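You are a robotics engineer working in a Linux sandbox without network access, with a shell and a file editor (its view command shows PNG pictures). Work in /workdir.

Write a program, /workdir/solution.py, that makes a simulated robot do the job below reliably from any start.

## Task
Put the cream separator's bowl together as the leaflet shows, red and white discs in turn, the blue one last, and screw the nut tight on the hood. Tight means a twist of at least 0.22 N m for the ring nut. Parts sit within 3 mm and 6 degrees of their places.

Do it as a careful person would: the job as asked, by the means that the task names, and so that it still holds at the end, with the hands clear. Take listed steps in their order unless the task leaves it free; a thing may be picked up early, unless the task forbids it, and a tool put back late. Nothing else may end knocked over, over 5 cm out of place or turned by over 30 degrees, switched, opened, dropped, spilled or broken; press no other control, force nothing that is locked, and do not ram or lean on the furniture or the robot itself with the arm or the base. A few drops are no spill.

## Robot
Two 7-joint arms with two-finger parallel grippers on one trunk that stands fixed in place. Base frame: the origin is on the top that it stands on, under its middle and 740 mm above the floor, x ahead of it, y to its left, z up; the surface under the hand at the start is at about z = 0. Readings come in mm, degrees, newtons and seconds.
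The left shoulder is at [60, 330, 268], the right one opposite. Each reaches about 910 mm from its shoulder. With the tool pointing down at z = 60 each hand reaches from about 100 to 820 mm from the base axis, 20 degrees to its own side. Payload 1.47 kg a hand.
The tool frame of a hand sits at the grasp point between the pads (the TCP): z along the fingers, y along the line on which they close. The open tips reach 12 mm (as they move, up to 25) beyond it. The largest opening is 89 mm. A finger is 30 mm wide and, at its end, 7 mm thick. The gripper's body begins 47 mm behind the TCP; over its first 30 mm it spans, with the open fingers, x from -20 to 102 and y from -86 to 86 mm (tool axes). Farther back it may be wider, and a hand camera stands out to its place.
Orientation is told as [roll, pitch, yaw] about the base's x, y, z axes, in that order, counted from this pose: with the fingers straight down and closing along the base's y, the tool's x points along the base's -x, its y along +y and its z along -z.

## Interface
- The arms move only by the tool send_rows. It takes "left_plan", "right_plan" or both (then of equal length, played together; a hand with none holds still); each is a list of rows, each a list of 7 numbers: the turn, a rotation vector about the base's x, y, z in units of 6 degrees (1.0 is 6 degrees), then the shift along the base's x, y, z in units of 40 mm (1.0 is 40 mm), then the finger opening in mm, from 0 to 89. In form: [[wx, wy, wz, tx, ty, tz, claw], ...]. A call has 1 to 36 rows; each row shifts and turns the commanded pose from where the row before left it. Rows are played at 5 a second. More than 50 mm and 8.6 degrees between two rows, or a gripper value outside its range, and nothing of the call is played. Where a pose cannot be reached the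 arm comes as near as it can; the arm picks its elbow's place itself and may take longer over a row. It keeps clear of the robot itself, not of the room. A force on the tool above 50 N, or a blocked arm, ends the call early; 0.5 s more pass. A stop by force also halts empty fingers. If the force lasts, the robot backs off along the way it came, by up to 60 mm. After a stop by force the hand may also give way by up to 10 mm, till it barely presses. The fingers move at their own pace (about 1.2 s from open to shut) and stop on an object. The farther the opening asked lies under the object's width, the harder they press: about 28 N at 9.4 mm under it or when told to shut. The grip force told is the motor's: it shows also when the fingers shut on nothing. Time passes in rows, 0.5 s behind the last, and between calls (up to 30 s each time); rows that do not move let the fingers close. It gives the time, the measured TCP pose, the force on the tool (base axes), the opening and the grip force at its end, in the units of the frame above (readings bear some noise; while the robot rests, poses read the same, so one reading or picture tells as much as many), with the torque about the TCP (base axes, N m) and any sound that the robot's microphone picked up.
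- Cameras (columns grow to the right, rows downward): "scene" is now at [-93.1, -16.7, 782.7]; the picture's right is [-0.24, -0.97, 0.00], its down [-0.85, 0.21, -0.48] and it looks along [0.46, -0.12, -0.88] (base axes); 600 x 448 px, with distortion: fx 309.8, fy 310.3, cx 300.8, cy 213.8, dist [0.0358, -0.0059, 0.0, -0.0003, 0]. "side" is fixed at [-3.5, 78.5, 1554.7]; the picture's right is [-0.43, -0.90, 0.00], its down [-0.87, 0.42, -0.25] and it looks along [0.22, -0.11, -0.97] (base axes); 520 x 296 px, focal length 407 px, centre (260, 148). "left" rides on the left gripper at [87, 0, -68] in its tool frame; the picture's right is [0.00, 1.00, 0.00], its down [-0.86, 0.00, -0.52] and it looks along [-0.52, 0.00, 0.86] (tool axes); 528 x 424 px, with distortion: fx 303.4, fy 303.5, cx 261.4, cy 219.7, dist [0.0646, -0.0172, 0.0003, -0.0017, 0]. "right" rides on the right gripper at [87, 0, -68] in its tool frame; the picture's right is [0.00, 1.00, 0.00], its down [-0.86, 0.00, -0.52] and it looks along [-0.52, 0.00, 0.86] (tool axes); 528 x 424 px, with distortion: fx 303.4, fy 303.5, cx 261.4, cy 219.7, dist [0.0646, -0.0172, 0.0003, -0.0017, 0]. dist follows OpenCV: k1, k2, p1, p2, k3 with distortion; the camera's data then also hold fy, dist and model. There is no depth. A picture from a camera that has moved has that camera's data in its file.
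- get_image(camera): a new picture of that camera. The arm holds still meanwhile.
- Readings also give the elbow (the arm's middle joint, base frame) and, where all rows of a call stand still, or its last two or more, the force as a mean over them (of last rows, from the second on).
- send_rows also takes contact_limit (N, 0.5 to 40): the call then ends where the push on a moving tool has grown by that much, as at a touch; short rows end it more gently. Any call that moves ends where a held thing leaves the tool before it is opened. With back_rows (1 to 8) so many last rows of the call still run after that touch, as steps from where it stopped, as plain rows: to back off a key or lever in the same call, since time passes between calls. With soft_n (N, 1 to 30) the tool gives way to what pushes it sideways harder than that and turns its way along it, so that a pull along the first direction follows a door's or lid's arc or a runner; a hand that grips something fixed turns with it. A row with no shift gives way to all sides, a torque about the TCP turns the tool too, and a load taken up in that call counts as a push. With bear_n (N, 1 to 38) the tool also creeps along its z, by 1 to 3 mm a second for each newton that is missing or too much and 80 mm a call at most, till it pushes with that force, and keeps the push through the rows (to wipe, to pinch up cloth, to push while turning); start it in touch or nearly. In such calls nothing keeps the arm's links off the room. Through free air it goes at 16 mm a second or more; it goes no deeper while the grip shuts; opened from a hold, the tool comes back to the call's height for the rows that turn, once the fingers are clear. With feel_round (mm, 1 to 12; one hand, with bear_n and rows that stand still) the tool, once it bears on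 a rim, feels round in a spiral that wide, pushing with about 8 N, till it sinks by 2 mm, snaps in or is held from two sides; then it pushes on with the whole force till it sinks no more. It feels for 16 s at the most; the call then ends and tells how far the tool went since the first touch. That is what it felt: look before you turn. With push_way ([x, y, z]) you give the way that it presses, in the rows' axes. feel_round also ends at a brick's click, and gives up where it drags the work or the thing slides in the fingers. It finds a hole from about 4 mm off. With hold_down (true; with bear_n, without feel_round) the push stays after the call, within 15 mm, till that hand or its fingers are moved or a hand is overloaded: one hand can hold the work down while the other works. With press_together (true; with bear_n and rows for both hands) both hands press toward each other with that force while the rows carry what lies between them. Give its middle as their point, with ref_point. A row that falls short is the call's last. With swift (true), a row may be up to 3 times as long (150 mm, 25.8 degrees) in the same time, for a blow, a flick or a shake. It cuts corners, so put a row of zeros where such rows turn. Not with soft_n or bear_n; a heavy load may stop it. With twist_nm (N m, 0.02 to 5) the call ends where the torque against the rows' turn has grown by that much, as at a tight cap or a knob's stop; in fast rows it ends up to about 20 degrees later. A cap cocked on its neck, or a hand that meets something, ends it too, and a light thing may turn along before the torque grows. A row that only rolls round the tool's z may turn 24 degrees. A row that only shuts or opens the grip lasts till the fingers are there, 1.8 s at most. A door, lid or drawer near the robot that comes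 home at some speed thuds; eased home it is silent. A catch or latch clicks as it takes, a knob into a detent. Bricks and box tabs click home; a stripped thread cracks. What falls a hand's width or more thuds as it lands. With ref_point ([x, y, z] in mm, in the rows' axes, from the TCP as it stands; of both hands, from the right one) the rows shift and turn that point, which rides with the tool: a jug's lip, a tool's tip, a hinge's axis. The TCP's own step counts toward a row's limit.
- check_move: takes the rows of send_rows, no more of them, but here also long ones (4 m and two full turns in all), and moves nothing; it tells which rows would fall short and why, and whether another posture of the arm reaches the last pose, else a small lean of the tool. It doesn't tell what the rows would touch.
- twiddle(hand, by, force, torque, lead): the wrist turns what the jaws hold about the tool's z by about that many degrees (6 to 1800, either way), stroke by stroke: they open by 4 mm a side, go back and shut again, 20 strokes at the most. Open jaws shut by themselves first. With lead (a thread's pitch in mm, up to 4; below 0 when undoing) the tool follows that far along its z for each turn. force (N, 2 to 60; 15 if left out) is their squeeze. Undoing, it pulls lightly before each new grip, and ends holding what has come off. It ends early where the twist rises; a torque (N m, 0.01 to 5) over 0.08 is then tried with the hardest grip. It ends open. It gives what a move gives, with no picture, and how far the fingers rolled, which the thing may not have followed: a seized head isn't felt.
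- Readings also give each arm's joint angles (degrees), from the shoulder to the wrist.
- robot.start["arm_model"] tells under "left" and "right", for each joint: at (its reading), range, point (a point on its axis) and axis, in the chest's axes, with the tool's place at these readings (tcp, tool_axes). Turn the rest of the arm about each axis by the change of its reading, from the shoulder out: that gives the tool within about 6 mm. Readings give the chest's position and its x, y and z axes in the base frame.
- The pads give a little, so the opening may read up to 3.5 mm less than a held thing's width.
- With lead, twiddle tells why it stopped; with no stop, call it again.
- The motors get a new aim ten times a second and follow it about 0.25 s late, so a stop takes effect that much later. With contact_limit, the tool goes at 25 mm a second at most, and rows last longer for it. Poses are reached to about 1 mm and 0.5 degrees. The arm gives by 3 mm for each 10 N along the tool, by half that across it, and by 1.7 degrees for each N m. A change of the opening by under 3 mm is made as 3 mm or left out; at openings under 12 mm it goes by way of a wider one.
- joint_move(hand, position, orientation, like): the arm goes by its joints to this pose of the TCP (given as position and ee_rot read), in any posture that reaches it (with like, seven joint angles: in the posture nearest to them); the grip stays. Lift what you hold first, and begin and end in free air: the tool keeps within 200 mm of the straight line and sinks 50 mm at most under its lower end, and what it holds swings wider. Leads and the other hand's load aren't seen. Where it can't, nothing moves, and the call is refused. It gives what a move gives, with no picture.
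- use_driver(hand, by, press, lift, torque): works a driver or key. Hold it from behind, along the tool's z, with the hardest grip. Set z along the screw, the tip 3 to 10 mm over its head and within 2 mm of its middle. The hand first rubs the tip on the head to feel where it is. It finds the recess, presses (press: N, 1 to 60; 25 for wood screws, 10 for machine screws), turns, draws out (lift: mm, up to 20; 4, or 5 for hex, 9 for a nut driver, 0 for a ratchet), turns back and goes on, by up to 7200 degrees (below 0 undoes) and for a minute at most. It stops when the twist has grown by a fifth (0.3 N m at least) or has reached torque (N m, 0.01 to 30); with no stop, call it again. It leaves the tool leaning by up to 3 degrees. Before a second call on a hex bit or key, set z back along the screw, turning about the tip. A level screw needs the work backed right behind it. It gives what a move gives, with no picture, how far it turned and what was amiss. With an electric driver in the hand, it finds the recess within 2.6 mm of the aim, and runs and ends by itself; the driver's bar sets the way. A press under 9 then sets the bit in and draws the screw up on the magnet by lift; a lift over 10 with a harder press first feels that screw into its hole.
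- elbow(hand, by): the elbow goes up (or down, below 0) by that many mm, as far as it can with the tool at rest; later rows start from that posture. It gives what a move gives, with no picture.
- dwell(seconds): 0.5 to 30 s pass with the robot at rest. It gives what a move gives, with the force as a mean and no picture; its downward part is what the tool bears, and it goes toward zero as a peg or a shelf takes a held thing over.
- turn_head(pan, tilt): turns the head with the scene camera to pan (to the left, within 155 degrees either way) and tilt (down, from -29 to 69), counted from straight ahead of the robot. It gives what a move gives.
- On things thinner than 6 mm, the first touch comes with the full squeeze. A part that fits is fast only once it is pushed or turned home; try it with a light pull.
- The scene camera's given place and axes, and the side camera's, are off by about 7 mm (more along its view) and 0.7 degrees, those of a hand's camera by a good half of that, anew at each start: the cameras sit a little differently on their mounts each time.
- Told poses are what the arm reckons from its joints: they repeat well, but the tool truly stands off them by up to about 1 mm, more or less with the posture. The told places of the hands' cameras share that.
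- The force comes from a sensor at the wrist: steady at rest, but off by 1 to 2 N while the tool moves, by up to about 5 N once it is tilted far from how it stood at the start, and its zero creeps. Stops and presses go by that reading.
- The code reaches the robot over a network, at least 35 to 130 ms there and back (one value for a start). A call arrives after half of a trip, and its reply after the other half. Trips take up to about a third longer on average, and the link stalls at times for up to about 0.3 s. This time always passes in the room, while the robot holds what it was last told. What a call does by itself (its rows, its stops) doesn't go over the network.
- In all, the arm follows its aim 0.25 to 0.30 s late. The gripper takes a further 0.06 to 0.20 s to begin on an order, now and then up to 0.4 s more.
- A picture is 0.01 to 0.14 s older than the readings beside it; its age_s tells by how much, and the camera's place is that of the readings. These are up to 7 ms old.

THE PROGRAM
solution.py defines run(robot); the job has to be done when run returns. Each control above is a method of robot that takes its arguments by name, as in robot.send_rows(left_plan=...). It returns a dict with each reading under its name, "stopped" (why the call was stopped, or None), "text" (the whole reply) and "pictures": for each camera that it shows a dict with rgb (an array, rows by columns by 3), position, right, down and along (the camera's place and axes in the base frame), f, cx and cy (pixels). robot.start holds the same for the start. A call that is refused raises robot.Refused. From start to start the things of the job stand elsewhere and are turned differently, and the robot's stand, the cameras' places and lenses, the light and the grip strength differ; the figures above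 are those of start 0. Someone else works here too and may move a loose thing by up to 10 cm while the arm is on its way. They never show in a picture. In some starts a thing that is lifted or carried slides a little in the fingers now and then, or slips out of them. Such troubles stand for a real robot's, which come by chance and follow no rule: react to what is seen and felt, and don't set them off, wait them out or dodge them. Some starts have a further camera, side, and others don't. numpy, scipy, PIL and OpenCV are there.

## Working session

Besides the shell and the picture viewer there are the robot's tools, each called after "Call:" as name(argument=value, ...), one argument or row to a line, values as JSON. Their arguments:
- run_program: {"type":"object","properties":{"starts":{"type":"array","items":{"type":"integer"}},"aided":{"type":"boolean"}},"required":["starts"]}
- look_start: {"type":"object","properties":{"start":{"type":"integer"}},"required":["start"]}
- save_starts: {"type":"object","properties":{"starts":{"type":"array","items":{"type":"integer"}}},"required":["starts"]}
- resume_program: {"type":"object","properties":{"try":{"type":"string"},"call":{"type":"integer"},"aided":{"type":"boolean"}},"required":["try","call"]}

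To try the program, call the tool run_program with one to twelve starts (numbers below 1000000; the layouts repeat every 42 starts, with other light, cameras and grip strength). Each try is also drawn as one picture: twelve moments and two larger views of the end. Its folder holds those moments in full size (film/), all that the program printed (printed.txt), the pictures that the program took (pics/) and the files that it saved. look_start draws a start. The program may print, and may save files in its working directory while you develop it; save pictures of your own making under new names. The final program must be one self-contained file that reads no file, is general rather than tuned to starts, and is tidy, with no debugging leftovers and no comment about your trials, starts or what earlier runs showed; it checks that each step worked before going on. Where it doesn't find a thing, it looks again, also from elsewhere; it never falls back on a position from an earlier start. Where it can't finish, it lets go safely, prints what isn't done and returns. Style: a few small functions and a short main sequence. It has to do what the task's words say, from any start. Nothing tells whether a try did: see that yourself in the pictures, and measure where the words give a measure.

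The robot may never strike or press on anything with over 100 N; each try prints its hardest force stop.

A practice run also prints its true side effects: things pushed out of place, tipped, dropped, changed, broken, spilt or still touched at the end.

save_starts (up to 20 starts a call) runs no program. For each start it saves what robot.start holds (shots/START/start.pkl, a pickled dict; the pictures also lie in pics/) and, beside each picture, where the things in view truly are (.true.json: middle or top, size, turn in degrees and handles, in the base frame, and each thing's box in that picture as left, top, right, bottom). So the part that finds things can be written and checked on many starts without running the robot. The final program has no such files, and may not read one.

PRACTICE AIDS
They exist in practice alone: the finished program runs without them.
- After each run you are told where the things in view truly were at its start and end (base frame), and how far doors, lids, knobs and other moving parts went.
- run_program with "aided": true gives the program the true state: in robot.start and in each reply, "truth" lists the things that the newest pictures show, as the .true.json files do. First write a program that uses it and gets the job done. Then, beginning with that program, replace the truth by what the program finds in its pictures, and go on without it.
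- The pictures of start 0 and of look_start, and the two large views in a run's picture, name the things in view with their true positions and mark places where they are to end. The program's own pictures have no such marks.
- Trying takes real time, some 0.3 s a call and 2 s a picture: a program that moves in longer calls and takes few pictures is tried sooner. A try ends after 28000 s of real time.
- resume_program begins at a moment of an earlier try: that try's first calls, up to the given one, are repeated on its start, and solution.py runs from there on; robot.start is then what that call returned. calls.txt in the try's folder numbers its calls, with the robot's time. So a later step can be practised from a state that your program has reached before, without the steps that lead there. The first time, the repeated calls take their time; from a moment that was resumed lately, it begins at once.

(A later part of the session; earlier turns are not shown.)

```bash
cd /workdir/dev && cat src/a_head.py src/b_see.py
```

```text
"""Puts the cream separator's bowl together: ring, carrier, discs, hood, nut.

All parts are solids of revolution. They are found by colour, measured by fitting their
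outlines to the edges in a picture, and threaded over the spindle by touch.
Lengths are in mm and angles in degrees. A pose of a hand is (x, y, z, pitch, yaw).
"""
from collections import namedtuple

import cv2
import numpy as np
from scipy.spatial.transform import Rotation

# profile: (radius, height) from the foot up; patch: two circles in the colour and one around it;
# grip: height of the finger tips on the part; width: its width there.
Kind = namedtuple("Kind", "name colour grip width patch profile")
Part = namedtuple("Part", "kind place evidence")
Load = namedtuple("Load", "kind foot pitch")

BASE = Kind("bowl base", "green", None, None, ((51, 6), (54, 6), (85, 0)),
            ((48.3, 13), (48.3, 19), (38.7, 19), (38.7, 30.5), (29.8, 30.5), (29.8, 35),
             (13.4, 52.6), (8, 52.6), (8, 139), (6, 143.6), (4.8, 143.6)))
RING = Kind("sealing ring", "black", 0.8, 7, ((41.5, 6), (44, 6), (55, 6)),
            ((46.4, 0), (46.4, 8), (39.3, 8), (39.3, 0)))
CARRIER = Kind("disc carrier", "white", 65.5, 23, ((30, 7), (22, 15), (44, 0)),
               ((36.6, 1.3), (15.1, 20.8), (15.1, 26.5), (11.9, 26.5), (11.9, 84), (8.2, 84)))
RED = Kind("red disc", "red", 21.7, 32, CARRIER.patch, ((36.6, 1.3), (16, 21.5), (16, 26), (12.1, 26)))
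WHITE = RED._replace(name="white disc", colour="white")
BLUE = Kind("blue disc", "blue", 24, 32, CARRIER.patch, ((36.6, 1.3), (16, 21.5), (16, 35), (12.1, 35)))
HOOD = Kind("hood", "white", 89.5, 43, ((36, 73), (27, 81), (50, 67)),
            ((43, 0), (42.8, 66.7), (20.5, 86.9), (20.5, 104), (8.5, 104)))
NUT = Kind("ring nut", "brass", 4, 36, ((15, 16), (11, 16), (27, 12)), ((17.7, 0), (17.7, 16), (8.2, 16)))

# The leaflet's order, each part with the height at which its foot comes to rest.
STEPS = ((RING, 20), (CARRIER, 34), (RED, 42), (WHITE, 50), (RED, 58), (WHITE, 66), (RED, 74),
         (WHITE, 82), (BLUE, 90), (HOOD, 28), (NUT, 132))

UP = np.array([0.0, 0.0, 1.0])
FINGER_TIP = 24.6       # beyond the TCP, with the fingers nearly shut
CAMERA = np.array([86.5, 0, -68.3])     # in the tool frame
LOOK_HEIGHT = 200       # of the TCP, for a close look
CARRY_HEIGHT = 160      # of a carried part's foot, above the spindle
ROOMY = 30              # more clearance than this counts for nothing
# Spheres (x, y, z, radius) in the tool frame that cover fingers, body and camera.
HAND = np.array([[0, 30, 8, 20], [0, -30, 8, 20], [0, 48, -40, 30], [0, -48, -40, 30], [0, 0, -90, 56],
                 [0, 0, -165, 50], [0, 0, -247, 60], [92, 0, -83, 33]], float)


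class Stuck(Exception):
    """The job can't go on."""


def heading(angle):
    """Level unit vectors at these angles from the x axis."""
    a = np.radians(angle)
    return np.stack([np.cos(a), np.sin(a), np.zeros_like(a)], -1)


def bearing(v):
    return np.degrees(np.arctan2(v[..., 1], v[..., 0]))


def length(v):
    return np.linalg.norm(v, axis=-1)


def unit(v):
    return v / np.maximum(length(v), 1e-9)[..., None]


def circle(radius, height):
    return radius * heading(np.arange(0, 360, 22.5)) + height * UP


def turn(rotvec):
    return Rotation.from_rotvec(rotvec, degrees=True).as_matrix()


def tool_axes(pitch, yaw, roll=0):
    angles = np.stack(np.broadcast_arrays(roll, pitch, yaw), -1)
    return Rotation.from_euler("xyz", angles, degrees=True).as_matrix() * [-1, 1, -1]


def grid(*axes):
    """All combinations of the given values, one to a row."""
    return np.stack(np.meshgrid(*axes, indexing="ij"), -1).reshape(-1, len(axes)).astype(float)


# ---------------------------------------------------------------- seeing

def colour_masks(rgb):
    """Sorts the pixels by their colour against the table's, which takes out light and cast."""
    r, g, b = np.log(cv2.GaussianBlur(rgb, (0, 0), 0.8) + 8).transpose(2, 0, 1)
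    tone = np.stack([(r + g + b) / 3, r - g, g - b])
    brown = (abs(tone[0] - 4.4) < 0.6) & (abs(tone[1] - 0.24) < 0.13) & (abs(tone[2] - 0.17) < 0.13)
    light, red, yellow = tone - np.median(tone[:, brown | ~brown.any()], axis=1)[:, None, None]
    return {"table": (abs(red) < 0.1) & (abs(yellow) < 0.1) & (light < 0.35),
            "wall": (red > 0.2) & (yellow > 0.35),
            "white": (light > 0.25) & (red < 0.05) & (abs(yellow + 0.1) < 0.2),
            "black": (light < -0.25) & (red + yellow < -0.15) & (red > -0.4),
            "green": (red < -0.22) & (yellow > red + 0.12) & (light < 0.3),
            "red": (red > 0.2) & (yellow < 0.2),
            "blue": (red < -0.25) & (yellow < -0.3),
            "brass": (yellow > 0.25) & (yellow > red)}


class View:
    """A picture with its camera: the eye's place and the axes right, down, along as columns."""

    def __init__(self, pic, tool=None, opening=None):
        self.pic, self.tool, self.opening = pic, tool, opening
        self.eye, self.axes = np.array(pic["position"]), np.array([pic["right"], pic["down"], pic["along"]]).T
        rgb = np.float32(pic["rgb"])
        self.masks = colour_masks(rgb)
        lab = cv2.cvtColor(rgb / 255, cv2.COLOR_RGB2Lab)
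        self.lab = cv2.GaussianBlur(lab, (0, 0), 0.7) * np.float32([1, 2, 2])

    def mount(self, error):
        """Places a hand's camera by the tool's frame and the shift and turn that its mount is off by."""
        place, axes = self.tool
        self.eye = place + axes @ (CAMERA + error[:3])
        self.axes = axes @ turn(error[3:]) @ [[0, -0.8559, -0.5172], [1, 0, 0], [0, -0.5172, 0.8559]]

    def project(self, points):
        pic = self.pic
        ray = (points - self.eye) @ self.axes
        flat = ray[..., :2] / np.maximum(ray[..., 2:], 1)
        k1, k2, p1, p2, k3 = pic.get("dist", np.zeros(5))
        r2 = np.minimum((flat ** 2).sum(-1, keepdims=True), 3)
        gain = 1 + r2 * (k1 + r2 * (k2 + r2 * k3)) + 2 * np.clip(flat, -2, 2) @ [[p2], [p1]]
        return (flat * gain + r2 * [p2, p1]) * [pic["f"], pic.get("fy", pic["f"])] + [pic["cx"], pic["cy"]]

    def shows(self, colour, points):
        """Whether the picture has that colour at each point; False outside of it."""
        mask = np.pad(self.masks[colour], 1)
        u, v = np.moveaxis(self.project(points) + 1.5, -1, 0).astype(int)
        return mask[v.clip(0, mask.shape[0] - 1), u.clip(0, mask.shape[1] - 1)]

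    def unhidden(self, points):
        """Whether each point is in sight past the fingers."""
        if not self.tool:
            return np.ones(len(points), bool)
        place, axes = self.tool
        ray = (points - self.eye) @ axes
        x, y, _ = (CAMERA + ray * (FINGER_TIP - CAMERA[2]) / np.maximum(ray[:, 2:], FINGER_TIP - CAMERA[2])).T
        return (x > 18) | (abs(y) < self.opening / 2 - 2)

    def edges(self, points, tangents, reach):
        """Seeks the edge across each outline point: its pixel, the normal, whether there is one."""
        start = self.project(points)
        normal = unit(self.project(points + 0.1 * tangents) - start) @ [[0, -1], [1, 0]]
        steps = np.arange(-reach - 1, reach + 1.01, 0.25)
        line = np.float32(start[:, None] + steps[:, None] * normal[:, None])
        tones = cv2.remap(self.lab, line, None, cv2.INTER_CUBIC, borderValue=[np.nan] * 3)
        slope = np.nan_to_num(length(tones[:, 4:] - tones[:, :-4]))
        before, here, after, steps = slope[:, :-2], slope[:, 1:-1], slope[:, 2:], steps[3:-3]
        peaks = ((here >= before) & (here > after) & (here > 2.5)) * here * np.exp(-(steps / reach) ** 2)
        shift = steps + 0.125 * (before - after) / np.minimum(before - 2 * here + after, -1e-6)
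        best = np.arange(len(start)), peaks.argmax(1)
        return start + shift[best][:, None] * normal, normal, peaks[best] > 0


def outline(kind, eye):
    """Points and tangents of the outline that a part shows to an eye, both in the part's frame."""
    profile = np.array(kind.profile, float)
    sides = np.diff(profile, axis=0)
    points, tangents = [], []
    for i, (r, z) in enumerate(profile):
        out = heading(np.arange(0, 360, 120 / r))
        rim = r * out + z * UP
        facing = sum(((eye - rim) * (dz * out - dr * UP)).sum(1) > 0 for dr, dz in sides[max(i - 1, 0):i + 1])
        points.append(rim[facing == 1])
        tangents.append(np.cross(UP, out)[facing == 1])
    for (r, z), (dr, dz) in zip(profile, sides):
        grazing = (r + dr * (eye[2] - z) / dz) / (length(eye[:2]) + 1e-6) if dz > 0 else 1
        if abs(grazing) < 1:
            for out in heading(bearing(eye) + np.degrees(np.arccos(grazing)) * np.array([-1, 1])):
                along = np.arange(1, np.hypot(dr, dz), 2)[:, None] * unit(dr * out + dz * UP)
                points.append(r * out + z * UP + along)
                tangents.append(unit(along))
    points, tangents = np.concatenate(points), np.concatenate(tangents)
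    sight = points[:, None] + np.arange(3, 150, 3)[:, None] * unit(eye - points)[:, None]
    radii, heights = profile[:profile[:, 1].argmax() + 1].T
    off_axis = length(sight[..., :2])
    hidden = (off_axis > profile[-1, 0]) & (off_axis < np.interp(sight[..., 2], heights, radii, right=0) - 0.3)
    return points[~hidden.any(1)], tangents[~hidden.any(1)]


def fit(kind, views, pose, spread, reaches=(6, 4, 2, 2)):
    """Fits a part's outline to the views' edges.

    pose(x, view) gives the part's foot and axes for the unknowns x, which are expected within
    spread of zero. Returns x, the share of the outline that lies on an edge, and its length.
    """
    x, prior = np.zeros(len(spread)), np.diag(4 / np.square(spread))

    def misses(x):
        poses = [pose(x, view) for view in views]
        return np.concatenate([((view.project(foot + points @ axes.T) - pixel) * normal).sum(1)[found]
                               for view, (foot, axes), (points, pixel, normal, found) in zip(views, poses, seen)])

    for reach in reaches:
        seen = []
        for view in views:
            foot, axes = pose(x, view)
            points, tangents = outline(kind, (view.eye - foot) @ axes)
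            keep = view.unhidden(foot + points @ axes.T)
            if keep.mean() < 0.3:
                return x, 0, 1
            seen.append((points[keep], *view.edges(foot + points[keep] @ axes.T, tangents[keep] @ axes.T, reach)))
        for _ in range(3):
            miss = misses(x)
            slopes = np.array([misses(x + step) - miss for step in 0.01 * np.eye(len(x))]) / 0.01
            weighted = slopes / (1 + (3 * miss / reach) ** 2)
            x = x - np.linalg.solve(weighted @ slopes.T + prior, weighted @ miss + prior @ x)
    count = sum(len(points) for points, *_ in seen)
    return x, (abs(misses(x)) < 1).sum() / count, count


def find_wall(view):
    """The wall behind the table's far edge, as its normal and distance."""
    lines = grid(np.arange(-75, 76, 1.5), np.arange(350, 1200, 8))
    normal = heading(lines[:, :1])
    points = lines[:, 1, None, None] * normal + np.arange(-900, 900, 20)[:, None] * np.cross(UP, normal)
    votes = (view.shows("table", points - 20 * normal) & view.shows("wall", points + 20 * normal)).sum(1)
    return tuple(lines[votes >= 0.95 * votes.max()].mean(0)) if votes.max() >= 10 else None


def find_leaflet(view, wall):
    """The leaflet that stands before the wall, as the middle of its foot and its heading."""
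    border = np.r_[grid(np.linspace(-1, 1, 14), [-1, 1]), grid([-1, 1], np.linspace(-1, 1, 10))]
    tries = grid(wall[1] - np.arange(150, 380, 8), np.arange(-700, 700, 8), wall[0] + np.arange(-21, 22, 3))
    feet = tries[:, :1] * heading(wall[0]) + tries[:, 1:2] * heading(wall[0] + 90)
    rise, across = 0.49 * heading(tries[:, 2:]) + 0.872 * UP, heading(tries[:, 2:] + 90)

    def white(margin):
        return view.shows("white", feet[:, None] + (210 + margin) * border[:, :1] * across
                          + (152 + (152 + margin) * border[:, 1:]) * rise)

    votes = (white(-8) & ~white(8)).mean(1)
    return (feet[votes.argmax()], tries[votes.argmax(), 2]) if votes.max() > 0.5 else None


def colour_share(view, kind, places, circles):
    """The share of these circles, drawn about each place, that has the part's colour."""
    points = np.concatenate([circle(*c) for c in circles])
    return view.shows(kind.colour, places[..., None, :] + points).mean(-1)


def likely_places(view, kind, places):
    """The few places where the picture has a patch of the part's colour and size."""
    places = places[view.shows(kind.colour, places[:, None] + circle(*kind.patch[0])[::3]).sum(1) > 1]
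    score = colour_share(view, kind, places, kind.patch[:2]) - 1.5 * colour_share(view, kind, places, kind.patch[2:])
    for _ in range(10):
        if not len(score) or score.max() < 0.3:
            break
        apart = length(places - places[score.argmax()])
        yield places[(apart < 20) & (score >= 0.85 * score.max())].mean(0)
        score[apart < 40] = 0


def measure(view, kind, place):
    """The part near that place; its evidence is above zero if the picture bears it out."""
    shift, share, size = fit(kind, [view], lambda x, _: (place + [*x, 0], np.eye(3)), (10, 10))
    place = place + [*shift, 0]
    on_table = view.shows("table", place + circle(kind.patch[2][0] + 20, 0)).mean() > 0.4
    coloured = colour_share(view, kind, place, kind.patch[:2]) > 0.3
    return Part(kind, place, (share - 0.6) * np.sqrt(size) * on_table * coloured)


def find_parts(view, kinds, places):
    """The parts that a picture shows; of two that claim the same pixels the better one counts."""
    found = [measure(view, kind, place) for kind in kinds for place in likely_places(view, kind, places)]
    parts, shapes = [], []
    for part in sorted(found, key=lambda p: -p.evidence):
        shape = cv2.convexHull(np.float32(view.project(part.place + np.concatenate([circle(*c) for c in part.kind.profile]))))
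        shared = sum(cv2.intersectConvexConvex(shape, other)[0] for other in shapes)
        if part.evidence > 0 and shared < 0.5 * cv2.contourArea(shape):
            parts.append(part)
            shapes.append(shape)
    return parts
```

```bash
cd /workdir/dev && cat src/c_room.py src/d_job.py
```

```text
# ---------------------------------------------------------------- the table and the arms

class Table:
    """What is known of the things on the table, and the two arms that work there."""

    def __init__(self, robot):
        self.robot, self.parts, self.steps = robot, [], list(STEPS)
        self.arms = [Arm(self, "left", 1), Arm(self, "right", -1)]
        self.wall = self.leaflet = self.places = self.base = None

    def head_view(self):
        return View(self.robot.get_image(camera="scene")["pictures"]["scene"])

    def find_bounds(self):
        """Finds the wall and the leaflet, and from them the places where parts can stand."""
        pan, tilt = self.robot.start["head pan, tilt"]
        for aside in (25, -25, 0):
            view = self.head_view()
            self.wall = find_wall(view)
            self.leaflet = self.wall and find_leaflet(view, self.wall)
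            if self.leaflet:
                places = grid(np.arange(-100, 950, 5), np.arange(-850, 850, 5), [0])
                self.places = places[self.gap(places) > 5]
                return
            self.robot.turn_head(pan=float(pan + aside), tilt=float(tilt))
        raise Stuck("the table's far edge and the leaflet aren't to be seen")

    def gap(self, points, but=None):
        """The distance from each point to the nearest thing that stands on the table."""
        foot, angle = self.leaflet
        depth, across, height = (points - foot) @ heading(angle), (points - foot) @ heading(angle + 90), points[..., 2]
        gaps = [self.wall[1] - points @ heading(self.wall[0]),
                np.max([0.49 * height - 0.87 * depth, depth - 195, abs(across) - 212, height - 266], 0)]
        posts = [(np.zeros(3), 55, 900)] + [(arm.shoulder, 66, 300) for arm in self.arms]
        posts += [(p.place, r + 1, z + 2) for p in self.parts for r, z in p.kind.profile
                  if but is None or length((p.place - but)[:2]) > 30]
        for place, radius, top in posts:
            out, over = length((points - place)[..., :2]) - radius, height - top
            gaps.append(np.where((out > 0) & (over > 0), np.hypot(out, over), np.maximum(out, over)))
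        return np.min(gaps, 0)

    def note(self, view):
        """Adds what a picture shows; of two sightings at one place the better one stays."""
        kinds = dict.fromkeys([BASE] + [kind for kind, _ in self.steps])
        sightings, self.parts = self.parts + find_parts(view, kinds, self.places), []
        for part in sorted(sightings, key=lambda p: -p.evidence):
            if all(length(part.place - p.place) > 0.8 * (part.kind.profile[0][0] + p.kind.profile[0][0])
                   for p in self.parts):
                self.parts.append(part)

    def forget(self, place, within=50):
        self.parts = [p for p in self.parts if length(p.place - place) > within or p is self.base]

    def known(self, kind):
        return next((p for p in self.parts if p.kind is kind), None)

    def glance(self):
        for arm in self.arms:
            arm.park()
        self.note(self.head_view())

    def survey(self, aside=0):
        """Looks over the table with the head and with each hand."""
        self.glance()
        for arm in self.arms:
            arm.opening = 89
            for azimuth in (55, 5, -45):
                poses = np.array([arm.polar(radius, azimuth + aside, 370, 25, 180 - 90 * arm.side)
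                                  for radius in (430, 360, 290)])
                for pose in poses[arm.room(poses) >= ROOMY][:1]:
                    arm.travel(pose)
                    self.note(arm.view())

    def find(self, kind):
        for aside in (0, -25, 20):
            if not self.known(kind):
                self.survey(aside)
        if not self.known(kind):
            raise Stuck(f"no {kind.name} is to be seen")
        return self.known(kind)


class Arm:
    def __init__(self, table, hand, side):
        self.table, self.robot, self.hand, self.side = table, table.robot, hand, side
        self.shoulder = np.array([60.0, 330 * side, 268])
        self.state, self.opening, self.parked = table.robot.start, 89, False
        self.load = self.spindle = None
        self.camera_error = np.zeros(6)

    def read(self, name):
        return np.array(self.state[f"{self.hand}_{name}"], float)

    def frame(self):
        roll, pitch, yaw = self.read("ee_rot")
        return self.read("position"), tool_axes(pitch, yaw, roll)

    def pose(self):
        """The present pose, with the yaw counted on as the last joint is wound."""
        place, (_, pitch, yaw) = self.read("position"), self.read("ee_rot")
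        wound = bearing(place - self.shoulder) + 180 + self.side * self.read("joint angles")[6]
        return np.r_[place, pitch, wound + (yaw - wound + 180) % 360 - 180]

    def polar(self, radius, azimuth, z, pitch, twist):
        """A pose told about the shoulder; at a twist of 180 the camera is on the far side."""
        return np.r_[(self.shoulder + radius * heading(self.side * azimuth))[:2], z, pitch, self.side * azimuth + twist]

    def view(self):
        pic = self.robot.get_image(camera=self.hand)["pictures"][self.hand]
        view = View(pic, self.frame(), self.read("grip_width"))
        view.mount(self.camera_error)
        return view

    def posture(self, poses):
        """Elbow, wrist and the forearm's axis in each pose, with the elbow up; told from the shoulder."""
        along = tool_axes(poses[:, 3], poses[:, 4])[:, :, 2]
        flange = poses[:, :3] - 247 * along - self.shoulder
        axis = flange * [1, 1, 0]
        for _ in range(4):
            wrist = flange - 76 * unit(np.cross(along, np.cross(axis, along)))
            span, way = length(wrist)[:, None], unit(wrist)
            ahead = np.clip((span ** 2 + 298 ** 2 - 351 ** 2) / (2 * span), -298, 298)
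            elbow = ahead * way + np.sqrt(298 ** 2 - ahead ** 2) * unit(UP - way[:, 2:] * way)
            axis = 0.975 * unit(wrist - elbow) + 0.221 * np.cross(unit(np.cross(UP, way)), unit(wrist - elbow))
        return elbow, wrist, axis

    def room(self, poses, but=None):
        """The clearance in each pose: from the things around, the ends of reach and a straight wrist."""
        axes = tool_axes(poses[:, 3], poses[:, 4])
        elbow, wrist, axis = self.posture(poses)
        hand = poses[:, None, :3] + HAND[:, :3] @ axes.transpose(0, 2, 1)
        forearm = self.shoulder + np.linspace(wrist, elbow, 5, axis=1)
        hinge = np.cross(axis, axes[:, :, 2])
        bent_back = np.minimum((hinge * unit(np.cross(UP, wrist))).sum(1), 0)
        return np.min([(self.table.gap(hand, but) - HAND[:, 3]).min(1),
                       (hand[..., 2] - HAND[:, 3])[:, 2:].min(1) + 10,
                       (self.table.gap(forearm) - [60, 55, 55, 65, 75]).min(1),
                       length(wrist) - 135, 2 * (642 - length(wrist)),
                       200 * (np.sqrt(abs(length(hinge) ** 2 - bent_back ** 2)) - 0.25),
                       172 - abs(bearing((axis[:, None] @ axes)[:, 0]))], 0)

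    def rows(self, poses, step=45):
        """Rows that lead from where the hand is through these poses."""
        shifts = np.diff(np.r_[[self.read("position")], poses[:, :3]], axis=0)
        turns = Rotation.from_matrix(np.r_[[self.frame()[1]], tool_axes(poses[:, 3], poses[:, 4])])
        spins = (turns[1:] * turns[:-1].inv()).as_rotvec(degrees=True)
        counts = 1 + np.maximum(length(shifts) / step, length(spins) / 8.3).astype(int)
        rows = np.repeat(np.c_[spins / 6, shifts / 40] / counts[:, None], counts, axis=0)
        return [[*row, self.opening] for row in rows.tolist()]

    def still(self, count=1):
        return [[0, 0, 0, 0, 0, 0, self.opening]] * count

    def send(self, rows, **options):
        """Plays the rows; returns why they were stopped, if they were."""
        for first in range(0, len(rows), 36):
            self.state = self.robot.send_rows(**{f"{self.hand}_plan": rows[first:first + 36]}, **options)
            if self.state["stopped"]:
                break
        return self.state["stopped"]

    def set_fingers(self, opening):
        self.opening = opening
        self.send(self.still())

    def slide(self, goal, step=30, **options):
        """Goes straight to a pose nearby."""
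        return self.send(self.rows(goal[None], step) + self.still(), **options)

    def swing(self, goal, inward, upward):
        """A way to the goal that swings about the shoulder, drawn in and raised in its middle."""
        ends = [np.r_[length((p[:3] - self.shoulder)[:2]), bearing(p[:3] - self.shoulder), p[2:]]
                for p in (self.pose(), goal)]
        bulge = np.interp(np.arange(200), [0, 50, 149, 199], [0, 1, 1, 0])[:, None]
        fine = np.linspace(*ends, 200) + bulge * [-inward, 0, upward, 0, 0]
        fine[:, :2] = (self.shoulder + fine[:, :1] * heading(fine[:, 1]))[:, :2]
        steps = np.diff(fine, axis=0)
        effort = np.r_[0, np.maximum(length(steps[:, :3]) / 40, length(steps[:, 3:]) / 7).cumsum()]
        marks = np.linspace(0, effort[-1], int(effort[-1]) + 2)[1:]
        return np.transpose([np.interp(marks, effort, column) for column in fine.T])

    def way_to(self, goal):
        return min((self.swing(goal, *detour) for detour in grid([0, 100, 200], [0, 70, 140])), key=self.crowding)

    def travel(self, goal):
        """Goes to a pose above the parts by the clearest way, once the other arm is out of it."""
        for arm in self.table.arms:
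            if arm is not self:
                arm.park()
        self.parked = False
        self.follow(self.way_to(goal))

    def follow(self, way):
        """Follows a way piece by piece and keeps the elbow up, where the clearances expect it."""
        for piece in np.array_split(way, 1 + len(way) // 10):
            if self.send(self.rows(piece) + self.still()):
                break
            sag = self.shoulder[2] + self.posture(piece)[0][-1, 2] - self.read("elbow")[2]
            if sag > (40 if self.table.gap(self.read("elbow")) > 180 else 10):
                self.state = self.robot.elbow(hand=self.hand, by=float(sag))

    def crowding(self, way):
        room = self.room(way)
        if self.load:
            feet = way[:, :3] + tool_axes(way[:, 3], way[:, 4]) @ self.load.foot
            room = np.minimum(room, self.table.gap(feet, self.spindle) - 45)
        return (np.maximum(ROOMY - room, 0) ** 2).sum() + len(way)

    def park(self):
        """Folds the arm away to its own side, as far as the wall allows."""
        if not self.parked:
            poses = np.array([self.polar(270, azimuth, 350, 0, 180 - 60 * self.side) for azimuth in range(65, -30, -5)])
            self.follow(self.way_to(poses[np.minimum(self.room(poses), 1.5 * ROOMY).argmax()]))
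            self.parked = True


# ---------------------------------------------------------------- the job

def calibrate(arm):
    """Looks at the base from all around, to learn how the camera sits and where this arm finds the spindle."""
    place, views = arm.table.base.place, []
    away = place - arm.shoulder
    for twist, z in ((60, 200), (180, 200), (300, 200), (240, 270), (120, 270)):
        arm.travel(arm.polar(min(length(away[:2]), 640), arm.side * bearing(away), z, 0, twist))
        views.append(arm.view())
    near = place + grid(np.arange(-60, 61, 3), np.arange(-60, 61, 3), [0])
    seen = np.array([next(likely_places(view, BASE, near), place) for view in views[:3]])
    bias = np.mean([(seen.mean(0) - p) @ view.tool[1] for p, view in zip(seen, views)], 0)
    guess = np.r_[bias, 0, 0, 0, seen.mean(0)[:2]]

    def pose(x, view):
        view.mount((guess + x)[:6])
        return np.r_[(guess + x)[6:], 0], np.eye(3)

    x, share, _ = fit(BASE, views, pose, (5, 5, 5, 0.5, 0.5, 0.5, 5, 5), (8, 6, 4, 3, 2, 2))
    print('cal', guess + x, share)
    if share < 0.7:
        raise Stuck("the spindle can't be measured")
    arm.camera_error, arm.spindle = (guess + x)[:6], np.r_[(guess + x)[6:], 0]


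def holds(kind):
    """The ways to hold a part. The ring is taken by its wall, aslant, so that the hand passes the spindle."""
    for pitch, aside in grid([45], [-42.8, 42.8]) if kind is RING else grid([0, 15, -15, 27, -27], [0]):
        tip = np.array([-11 * np.sign(pitch), aside, FINGER_TIP])
        height = kind.grip + 4 * abs(heading(pitch)[1])
        yield Load(kind, tip - height * UP @ tool_axes(pitch, 0), pitch)


def pose_for(load, foot, yaw):
    """The pose that puts the load's foot there."""
    return np.r_[foot - tool_axes(load.pitch, yaw) @ load.foot, load.pitch, yaw]


def raised(pose, by):
    return pose + [0, 0, by, 0, 0]


def backed(pose):
    """The pose drawn back along the tool, till the fingers are clear of the part."""
    along = tool_axes(*pose[3:])[:, 2]
    return pose + np.r_[45 * along / along[2], 0, 0]


def lookout(pose):
    return raised(backed(pose), max(LOOK_HEIGHT - backed(pose)[2], 0))


def stance(arm, load, foot):
    """The clearest pose that has the load's foot there, as a mark for it and the pose."""
    twists = np.arange(30, 331, 10)
    poses = [pose_for(load, foot, bearing(foot - arm.shoulder) + twist) for twist in twists]
    ways = np.array([np.linspace([p, backed(p)], [raised(p, CARRY_HEIGHT - foot[2]), lookout(p)], 4) for p in poses])
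    room = arm.room(ways.reshape(-1, 5), foot).reshape(len(poses), -1).min(1)
    marks = np.minimum(room, ROOMY) * (1 + np.minimum(room, 80) / 1000 - abs(twists - 180) / 1000)
    return marks.max(), poses[marks.argmax()]


def can_put_on(arm, load):
    return stance(arm, load, arm.spindle + 33 * UP)[0] > 8 and not (load.kind is NUT and load.pitch)


def plan_grip(table, part):
    """Picks the arm, the hold and the yaw for a part, with an eye on putting it in."""
    options = []
    for arm in table.arms:
        for load in holds(part.kind):
            mark, pose = stance(arm, load, part.place)
            cost = 0.3 * abs(load.pitch) + 12 * (not can_put_on(arm, load)) + 0.01 * length(part.place - arm.shoulder)
            options += [(mark - cost, arm, load, pose[4])] * int(mark > 0)
    if not options:
        raise Stuck(f"no hand gets at the {part.kind.name}")
    print('plan', part.kind.name, part.place, [(round(o[0]), o[1].hand, int(o[2].pitch), round(o[3])) for o in sorted(options, key=lambda o: -o[0])[:3]])
    return max(options, key=lambda option: option[0])[1:]


def look_closely(arm, part):
    """The part as the hand's camera finds it now, or None if it isn't there any more."""
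    arm.table.forget(part.place)
    arm.table.note(arm.view())
    return next((p for p in arm.table.parts if p.kind is part.kind and length(p.place - part.place) < 20), None)


def holding(arm):
    return bool(arm.load) and abs(arm.read("grip_width") - arm.load.kind.width) < 4


def pick(table, kind):
    """Tries to take a part of this kind off the table; returns the arm that has it, or None."""
    part = table.find(kind)
    arm, load, yaw = plan_grip(table, part)
    arm.opening = 89
    arm.travel(lookout(pose_for(load, part.place, yaw)))
    part = look_closely(arm, part)
    if not part:
        return None
    print('seen', part.place, part.evidence)
    pose = pose_for(load, part.place, yaw)
    arm.opening = kind.width + 18
    if arm.slide(backed(pose), contact_limit=4) or not look_closely(arm, part):
        arm.slide(lookout(pose))
        return None
    arm.slide(pose, contact_limit=4)
    arm.set_fingers(max(kind.width - 14, 0))
    place, axes = arm.frame()
    arm.load = load._replace(foot=np.where([1, 0, 1], (part.place - place) @ axes, load.foot))
    table.forget(part.place)
    if holding(arm):
        arm.slide(raised(pose, CARRY_HEIGHT), step=20)
    if holding(arm):
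        return arm
    let_go(arm)
    return None


def let_go(arm):
    """Opens the fingers, takes the hand up and looks at what is under it."""
    kind, arm.load = arm.load.kind, None
    arm.set_fingers(kind.width + (7 if kind is RING else 14))
    pose = arm.pose()
    arm.slide(raised(pose, max(LOOK_HEIGHT + 20 - pose[2], 0)))
    arm.set_fingers(89)
    return arm.view()


def set_down(arm):
    """Stands the load on a free spot, where the arm nearer to the spindle can take it from straight above."""
    table = arm.table
    taker = min(table.arms, key=lambda a: length(a.spindle - a.shoulder))
    spots = arm.spindle + grid(np.arange(-200, 201, 20), np.arange(-260, 261, 20), [0])
    marks = np.minimum(table.gap(spots), 90)
    for a in (arm, taker):
        marks -= np.maximum(abs(length((spots - a.shoulder)[:, :2]) - 430) - 150, 0)
    spot = spots[(marks - 0.05 * length(spots - arm.spindle)).argmax()]
    goal = stance(arm, arm.load, spot)[1]
    arm.travel(raised(goal, CARRY_HEIGHT))
    if holding(arm):
        arm.slide(raised(goal, -2), contact_limit=3)
    table.note(let_go(arm))


def lower(arm, goal):
    """Lowers the load over the spindle to the goal's height, feeling for the way where it catches."""
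    for tries_left in (2, 1, 0):
        arm.slide(raised(goal, -2), contact_limit=3)
        down = arm.pose()[2] < goal[2] + (15 if arm.load.kind in (CARRIER, NUT, RING) else 3)
        if down or not holding(arm) or not tries_left:
            return down and holding(arm)
        arm.send(arm.still(3), bear_n=4, feel_round=4, push_way=[0, 0, -1])
        goal = np.r_[arm.pose()[:2], goal[2:]]


def rests_at(view, kind, foot):
    """Whether the picture shows the part with its foot there."""
    x, share, _ = fit(kind, [view], lambda x, _: (foot + x[:3], turn([*x[3:], 0])), (1, 1, 2, 1, 1), (4, 2, 2))
    print('rests', kind.name, x, share, colour_share(view, kind, foot, kind.patch[:2]))
    return share > 0.6 and length(x) < 3 and colour_share(view, kind, foot, kind.patch[:2]) > 0.4


def screw_down(arm):
    for _ in range(5):
        arm.state = arm.robot.twiddle(hand=arm.hand, by=900, force=15, torque=0.35, lead=2)
        if arm.state["stopped"]:
            return "torque" in arm.state["stopped"]
    return False


def put_on(arm, seat):
    """Carries the load to the spindle and lets it down to its seat; tells whether it sits there."""
    kind = arm.load.kind
    lowest = {RING: 33, CARRIER: seat, HOOD: seat, NUT: 141}.get(kind, max(seat, 55))
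    goal = stance(arm, arm.load, arm.spindle + lowest * UP)[1]
    arm.travel(raised(goal, CARRY_HEIGHT - lowest))
    arm.view()
    print('goal', goal)
    felt = holding(arm) and lower(arm, goal) and (kind is not NUT or screw_down(arm))
    view = let_go(arm)
    if rests_at(view, kind, arm.spindle + seat * UP) or felt:
        return True
    arm.table.note(view)
    return False


def fit_part(table, kind, seat):
    for _ in range(8):
        arm = pick(table, kind)
        if arm and not can_put_on(arm, arm.load):
            set_down(arm)
        elif arm and put_on(arm, seat):
            return
    raise Stuck(f"the {kind.name} doesn't go on")


def run(robot):
    table = Table(robot)
    try:
        table.find_bounds()
        table.glance()
        table.base = table.find(BASE)
        for arm in table.arms[::-1]:
            calibrate(arm)
        table.base = Part(BASE, arm.spindle, np.inf)
        table.parts = [table.base]
        table.survey()
        dump(table)
        while table.steps:
            fit_part(table, *table.steps[0])
            table.steps.pop(0)
    except Stuck as why:
        print(f"Not done: {why}.")
    for arm in table.arms:
        arm.park()
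```

```bash
cd /workdir/dev && cat shim.py mk.sh lg ed.py; ls; ls ../runs
```

```text
# ================================================================ development shim
import pickle as _pk, sys as _sys, traceback as _tb
np.set_printoptions(precision=1, suppress=True, linewidth=220)
_log = open("log.txt", "w", buffering=1); _print = print
def print(*a, **k):
    _print(*a, file=_log, **k)
    if _sys._getframe(1).f_code.co_name == "run": _print(*a)
class _Spy:
    def __init__(s, robot):
        s._r = robot; s.start = robot.start; s.Refused = robot.Refused; s.last = robot.start; s.n = 0; s.calls = 0; s.truth = robot.start.get('truth', [])
    def __getattr__(s, name):
        f = getattr(s._r, name)
        def call(**k):
            r = f(**k); s.calls += 1
            who = [fr.name for fr in _tb.extract_stack()[-6:-1] if fr.name not in ('send', 'run', '<module>', '<listcomp>', '<genexpr>', '_run')][-3:]
            tag = f"[{s.calls}] {'>'.join(who)}"
            if name == 'get_image':
                s.n += 1; s.truth = r.get('truth', [])
                _pk.dump(dict(pictures=r['pictures'], truth=s.truth, who=who, state={a: b for a, b in s.last.items() if a not in ('truth', 'pictures')}), open(f'p{s.n:03d}_{k["camera"]}.pkl', 'wb'))
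                near = ''
                if k['camera'] in ('left', 'right'):
                    p = np.array(s.last[k['camera'] + '_position'])
                    near = [(t['name'], t['centre'], t['tilt'], t['foot_top_z'][0]) for t in s.truth if np.hypot(*(p[:2] - t['centre'][:2])) < 60][-2:]
                print(tag, f'p{s.n:03d}', near)
            elif name == 'check_move':
                if 'every row is in reach' not in r['text']: print(tag, 'CHECK', r['text'][:300].replace('\n', ' | '))
            else:
                s.last = r
                h = k.get('hand') or ('left' if 'left_plan' in k else 'right')
                extra = [l for l in r['text'].split('\n') if not l.startswith(('left_', 'right_', 'time_s', 'chest', 'head pan')) and 'joints allow' not in l and l.strip()]
                print(tag, f"t{r['time_s']:.0f}", h[0], np.array(r[h + '_position']), np.array(r[h + '_ee_rot']), 'F', np.array(r[h + '_ft_force']), 'w', r[h + '_grip_width'], 'J', np.array(r[h + '_joint angles']).round().astype(int), 'E', np.array(r[h + '_elbow']).round().astype(int), ' | '.join(extra).replace('the force on the tool changed by as much as was asked', 'CONTACT').split('; the commanded pose')[0][:400])
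            return r
        return call
def dump(table):
    print('wall', table.wall, 'leaflet', table.leaflet)
    for p in table.parts: print('  ', p.kind.name, p.place, round(p.evidence, 1))
_run = run
def run(robot):
    _run(_Spy(robot))
#!/bin/bash
cd /workdir/dev
cat src/a_head.py src/b_see.py src/c_room.py src/d_job.py > sol.py
if [ "$1" = final ]; then cp sol.py ../solution.py; else cat sol.py $@ shim.py > ../solution.py; fi
python3 -m py_compile ../solution.py && wc -l sol.py
#!/bin/bash
# lg RUN [grep pattern] 
sed -E 's/ +/ /g; s/\[ /[/g; s/ \]/]/g; s/\.0([],)])/\1/g; s/stopped in row [0-9]+ \((left|right) hand\): /STOP /' /workdir/runs/$1/log.txt | grep -E "${2:-.}" | cut -c1-${W:-260}
def sub(f,a,b):
    p='/workdir/dev/src/'+f; s=open(p).read(); assert s.count(a)==1,(f,a,s.count(a)); open(p,'w').write(s.replace(a,b))
def cut(f,a,z,b):
    p='/workdir/dev/src/'+f; s=open(p).read(); i=s.index(a); j=s.index(z,i) if z else len(s); open(p,'w').write(s[:i]+b+s[j:])
ba.py
ba2.py
col.py
det.pkl
e1.py
e2.py
e3.py
e4.py
e5.py
e6.py
e7.py
e8.py
ed.py
fit.py
geo.py
held.py
lg
lib.py
m.png
m2.png
m3.png
mk.sh
mont.py
mount.py
shim.py
sol.py
src
t_cal.py
t_cal2.py
t_det.py
t_det2.py
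t_det3.py
t_held.py
t_kin.py
t_seat.py
t_wall.py
tr.py
003_start0
004_start0
005_start0
006_start0
007_start0
008_start0
009_start0
010_start23
010_start3
011_start0
011_start23
012_start0
013_start1
013_start12
013_start2
013_start3
014_start1
014_start12
014_start2
014_start3
014_start4
014_start5
014_start6
014_start7
```

```bash
cd /workdir/dev && W=200 ./lg 014_start3 'plan|seen|rests|Not done|^ +[a-z]|wall' ; echo ------; W=240 ./lg 014_start3 | tail -32
```

```text
wall (np.float64(0), np.float64(734)) leaflet (array([488., 108., 0.]), np.float64(-9))
 bowl base [279.2 50.1 0.] inf
 sealing ring [144.5 102.4 0.] 6.5
 white disc [270.2 509.5 0.] 4.9
 white disc [390.2 49.5 0.] 4.8
 hood [387.9 -96.5 0.] 4.6
 red disc [235.4 359.3 0.] 4.3
 blue disc [392. 384.5 0.] 4.3
 white disc [269.3 -230.7 0.] 4.2
 disc carrier [249.8 -84.8 0.] 4.0
 red disc [366.1 -270.9 0.] 3.5
 red disc [443.7 503.7 0.] 3.2
 ring nut [163.3 -208.4 0.] 3.0
plan sealing ring [144.5 102.4 0.] [(7, 'right', 45, 359), (3, 'right', 45, 319), (-7, 'left', 45, 40)]
seen [141.5 93.5 0.] 3.151536204952725
rests sealing ring [0.1 -0.4 -0. 0.1 -0.] 0.7433962264150943 0.96875
plan disc carrier [249.8 -84.8 0.] [(27, 'right', 0, 212), (26, 'left', 0, 115), (22, 'right', -15, 222)]
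seen [249.5 -84.4 0.] 5.364100854910483
rests disc carrier [0.4 -0.4 -0.1 -0.3 0.1] 0.7909090909090909 0.65625
plan red disc [235.4 359.3 0.] [(19, 'left', -27, 219), (15, 'left', -15, 189), (14, 'right', 27, 296)]
seen [234.5 363.7 0.] 4.2665083994587345
plan red disc [366.1 -270.9 0.] [(27, 'right', 0, 191), (24, 'left', 0, 117), (23, 'right', -15, 191)]
seen [366.4 -270.2 0.] 4.541212249570832
rests red disc [0.4 -0.7 -0.8 -0.1 -0.1] 0.8011049723756906 0.84375
plan white disc [270.2 509.5 0.] [(27, 'left', 0, 220), (24, 'left', -15, 220), (21, 'left', 15, 150)]
seen [269.4 512.3 0.] 4.340837814083451
rests white disc [0.7 0. 0.2 0.2 0.2] 0.7814207650273224 0.78125
plan red disc [443.7 503.7 0.] [(27, 'left', 0, 204), (22, 'left', -15, 204), (20, 'left', 15, 284)]
seen [442.4 505.8 0.] 3.4152022718101263
plan red disc [472.1 463.1 0.] [(27, 'left', 0, 198), (22, 'left', -15, 198), (20, 'left', 15, 268)]
seen [471.7 463.3 0.] 4.638155472582318
rests red disc [0.5 0. -0.5 -0.5 0.] 0.7087912087912088 0.78125
plan white disc [270.3 -230.3 0.] [(25, 'left', 0, 111), (23, 'right', -15, 185), (20, 'left', -15, 111)]
seen [268.7 -228.8 0.] 4.909817139958076
rests white disc [0.3 -0.7 -0.2 -0.1 0.4] 0.7582417582417582 0.78125
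plan red disc [233.4 361.5 0.] [(19, 'left', -27, 220), (14, 'left', -15, 190), (14, 'right', 27, 296)]
seen [234.6 363.2 0.] 4.2665083994587345
plan red disc [235.3 359.2 0.] [(19, 'left', -27, 159), (15, 'left', -15, 189), (14, 'right', 27, 296)]
seen [234.7 363.4 0.] 4.489496643332884
plan red disc [235.5 359.5 0.] [(19, 'left', -27, 160), (15, 'left', -15, 190), (14, 'right', 27, 296)]
seen [235.1 363.5 0.] 4.117849570209302
rests red disc [-0.5 0.9 -0.6 0.4 0.2] 0.8 0.8125
plan white disc [390. 50. 0.] [(26, 'left', 0, 150), (25, 'right', 0, 209), (19, 'left', 15, 210)]
seen [388.4 51.1 0.] 4.61493322764828
rests white disc [0.4 -0.7 -0.8 -0.3 0.5] 0.7967032967032966 0.84375
plan blue disc [390.8 386.9 0.] [(27, 'left', 0, 190), (23, 'left', -15, 200), (20, 'left', 15, 110)]
seen [390.2 387.6 0.] 4.262522789276384
rests blue disc [0.6 0.1 -0.6 0.2 -0.1] 0.7880434782608695 0.78125
plan hood [387.9 -96.5 0.] [(27, 'right', 0, 215), (26, 'left', 0, 128), (22, 'right', -15, 225)]
seen [387.6 -96.4 0.] 0.57473696648568
rests hood [0.5 0.6 0.2 1. -0.5] 0.8037735849056604 0.90625
plan ring nut [163.2 -208.3 0.] [(8, 'right', -27, 230), (4, 'left', 0, 101), (3, 'left', -27, 161)]
seen [158.4 -216.9 0.] 2.051956704170308
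plan ring nut [73.8 -618. 0.] [(20, 'right', 0, 93), (11, 'right', -15, 93), (8, 'right', 15, 13)]
plan ring nut [157.7 -215.9 0.] [(8, 'right', -27, 229), (3, 'left', -27, 180), (1, 'left', 27, -10)]
seen [159.1 -216.5 0.] 2.1545545393788235
plan ring nut [75.5 -614.9 0.] [(20, 'right', 0, 93), (11, 'right', -15, 93), (8, 'right', 15, 13)]
plan ring nut [157.7 -215.1 0.] [(8, 'right', -27, 230), (3, 'left', -27, 170), (1, 'left', 27, -10)]
seen [158.5 -216.9 0.] 2.1545545393788235
plan ring nut [163.3 -208.4 0.] [(8, 'right', -27, 230), (4, 'left', 0, 101), (3, 'left', -27, 161)]
seen [158.6 -217. 0.] 2.359750209795854
plan ring nut [163.4 -208.3 0.] [(8, 'right', -27, 230), (4, 'left', 0, 101), (3, 'left', -27, 161)]
seen [158.6 -217.2 0.] 1.9493588689617933
plan ring nut [163.3 -208.4 0.] [(8, 'right', -27, 230), (4, 'left', 0, 101), (3, 'left', -27, 161)]
seen [158.5 -216.9 0.] 1.5389675281277315
Not done: the ring nut doesn't go on.
------
[382] survey>glance>head_view p108 
[383] survey>travel>follow t702 l [307.3 682.7 370.5] [0. 25. 144.9] F [-0.2 0.2 0.] w 88.3 J [-1 -15 -59 104 12 86 -95] E [10 374 558] 
[384] find>survey>view p109 []
[385] survey>travel>follow t705 l [431.9 545.7 370.5] [0. 24.8 120.] F [-0.1 0.2 -0.1] w 88.3 J [10 -11 -48 104 16 87 -99] E [46 372 562] 
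[386] survey>travel>follow t707 l [487.8 367.6 369.9] [0. 25. 94.7] F [-0.5 0.3 0.] w 88.3 J [21 -9 -36 104 20 88 -102] E [69 359 564] 
[387] find>survey>view p110 []
[388] survey>travel>follow t709 l [464.3 183.1 369.8] [0. 24.8 70.] F [0.2 0.3 0.] w 88.3 J [31 -7 -23 104 21 88 -103] E [79 342 565] 
[389] survey>travel>follow t711 l [363.6 25.9 369.7] [0.1 25.4 45.2] F [0.1 0. 0.2] w 88.3 J [42 -7 -10 104 24 89 -104] E [78 325 565] 
[390] find>survey>view p111 []
[391] travel>park>follow t714 l [433.1 273.6 363.6] [0. 16.7 91.5] F [-0.2 0.4 0.3] w 88.3 J [26 -23 -22 117 8 82 -84] E [8 378 557] 
[392] travel>park>follow t716 l [345. 483.7 356.1] [-0.1 8.5 138.3] F [0.4 0.2 -0.1] w 88.3 J [2 -37 -25 126 -8 84 -60] E [-77 358 531] 
[393] travel>park>follow t718 l [174.6 573.9 350.3] [0.2 0.1 -175.2] F [0.4 0.4 0.2] w 88.3 J [-22 -47 -26 130 -19 94 -37] E [-119 283 501] 
[394] survey>travel>follow t721 r [307.5 -681.8 370.6] [0.3 24.8 -144.9] F [0.7 0.1 -0.7] w 88.8 J [23 -37 -67 105 -10 85 -76] E [-67 -437 515] 
[395] survey>travel>follow t722 r [307.3 -681.6 370.3] [0.3 24.7 -145.] F [0.7 0.3 -0.5] w 88.8 J [-8 -13 -53 104 14 86 -97] E [19 -366 561] 
[396] find>survey>view p112 []
[397] survey>travel>follow t725 r [432.2 -546. 370.5] [-0.1 25. -120.1] F [0.6 0. -0.4] w 88.8 J [3 -9 -42 104 18 87 -100] E [52 -366 563] 
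[398] survey>travel>follow t727 r [489. -367.3 369.7] [0.1 25.2 -94.7] F [0.8 -0.1 0.1] w 88.8 J [14 -8 -30 104 21 88 -102] E [72 -354 565] 
[399] find>survey>view p113 []
[400] survey>travel>follow t729 r [463.5 -181.7 369.3] [0. 25. -69.8] F [0.4 -0.3 0.2] w 88.8 J [24 -7 -16 104 22 89 -104] E [79 -338 565] 
[401] survey>travel>follow t731 r [363.9 -25.7 370.7] [0. 24.9 -45.2] F [0.3 -0.7 0.1] w 88.8 J [35 -7 -4 104 24 89 -104] E [76 -323 565] 
[402] find>survey>view p114 []
plan ring nut [163.3 -208.4 0.] [(8, 'right', -27, 230), (4, 'left', 0, 101), (3, 'left', -27, 161)]
[403] pick>travel>follow t734 r [262.4 -111.2 279.2] [-0.1 -2.6 -90.8] F [0.4 0.3 -0.5] w 88.8 J [28 -36 16 138 7 78 -50] E [-61 -379 536] 
[404] pick>travel>follow t736 r [178.2 -189.7 200.] [-0.1 -27.2 -130.] F [-0.5 0. -0.7] w 88.8 J [20 -36 26 149 10 91 -14] E [-73 -354 533] 
[405] pick>look_closely>view p115 [('ring nut', [158, -217, 8], 0, 0)]
seen [158.5 -216.9 0.] 1.5389675281277315
[406] fit_part>pick>slide t742 r [174. -198. 77.1] [0.2 -26.9 -130.5] F [-0.1 0.1 -0.6] w 54.0 J [20 -22 32 163 11 64 -10] E [-15 -327 556] 
[407] pick>look_closely>view p116 [('ring nut', [158, -217, 8], 0, 0)]
[408] fit_part>pick>slide t744 r [174.7 -198.5 200.8] [-0.3 -27. -130.2] F [-0.2 0. -0.6] w 54.0 J [21 -38 24 151 9 92 -14] E [-80 -362 529] 
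Not done: the ring nut doesn't go on.
[409] park>follow t746 r [280.2 -382.7 282.1] [0.1 -12.2 -160.1] F [0.3 0. -0.5] w 54.0 J [-2 -41 -4 142 -8 91 -24] E [-95 -330 522] 
[410] park>follow t748 r [174.4 -573.9 349.6] [-0.1 0.2 175.] F [0.1 0.3 -0.6] w 54.0 J [-18 -49 -28 130 -20 95 -34] E [-128 -293 496] 
```

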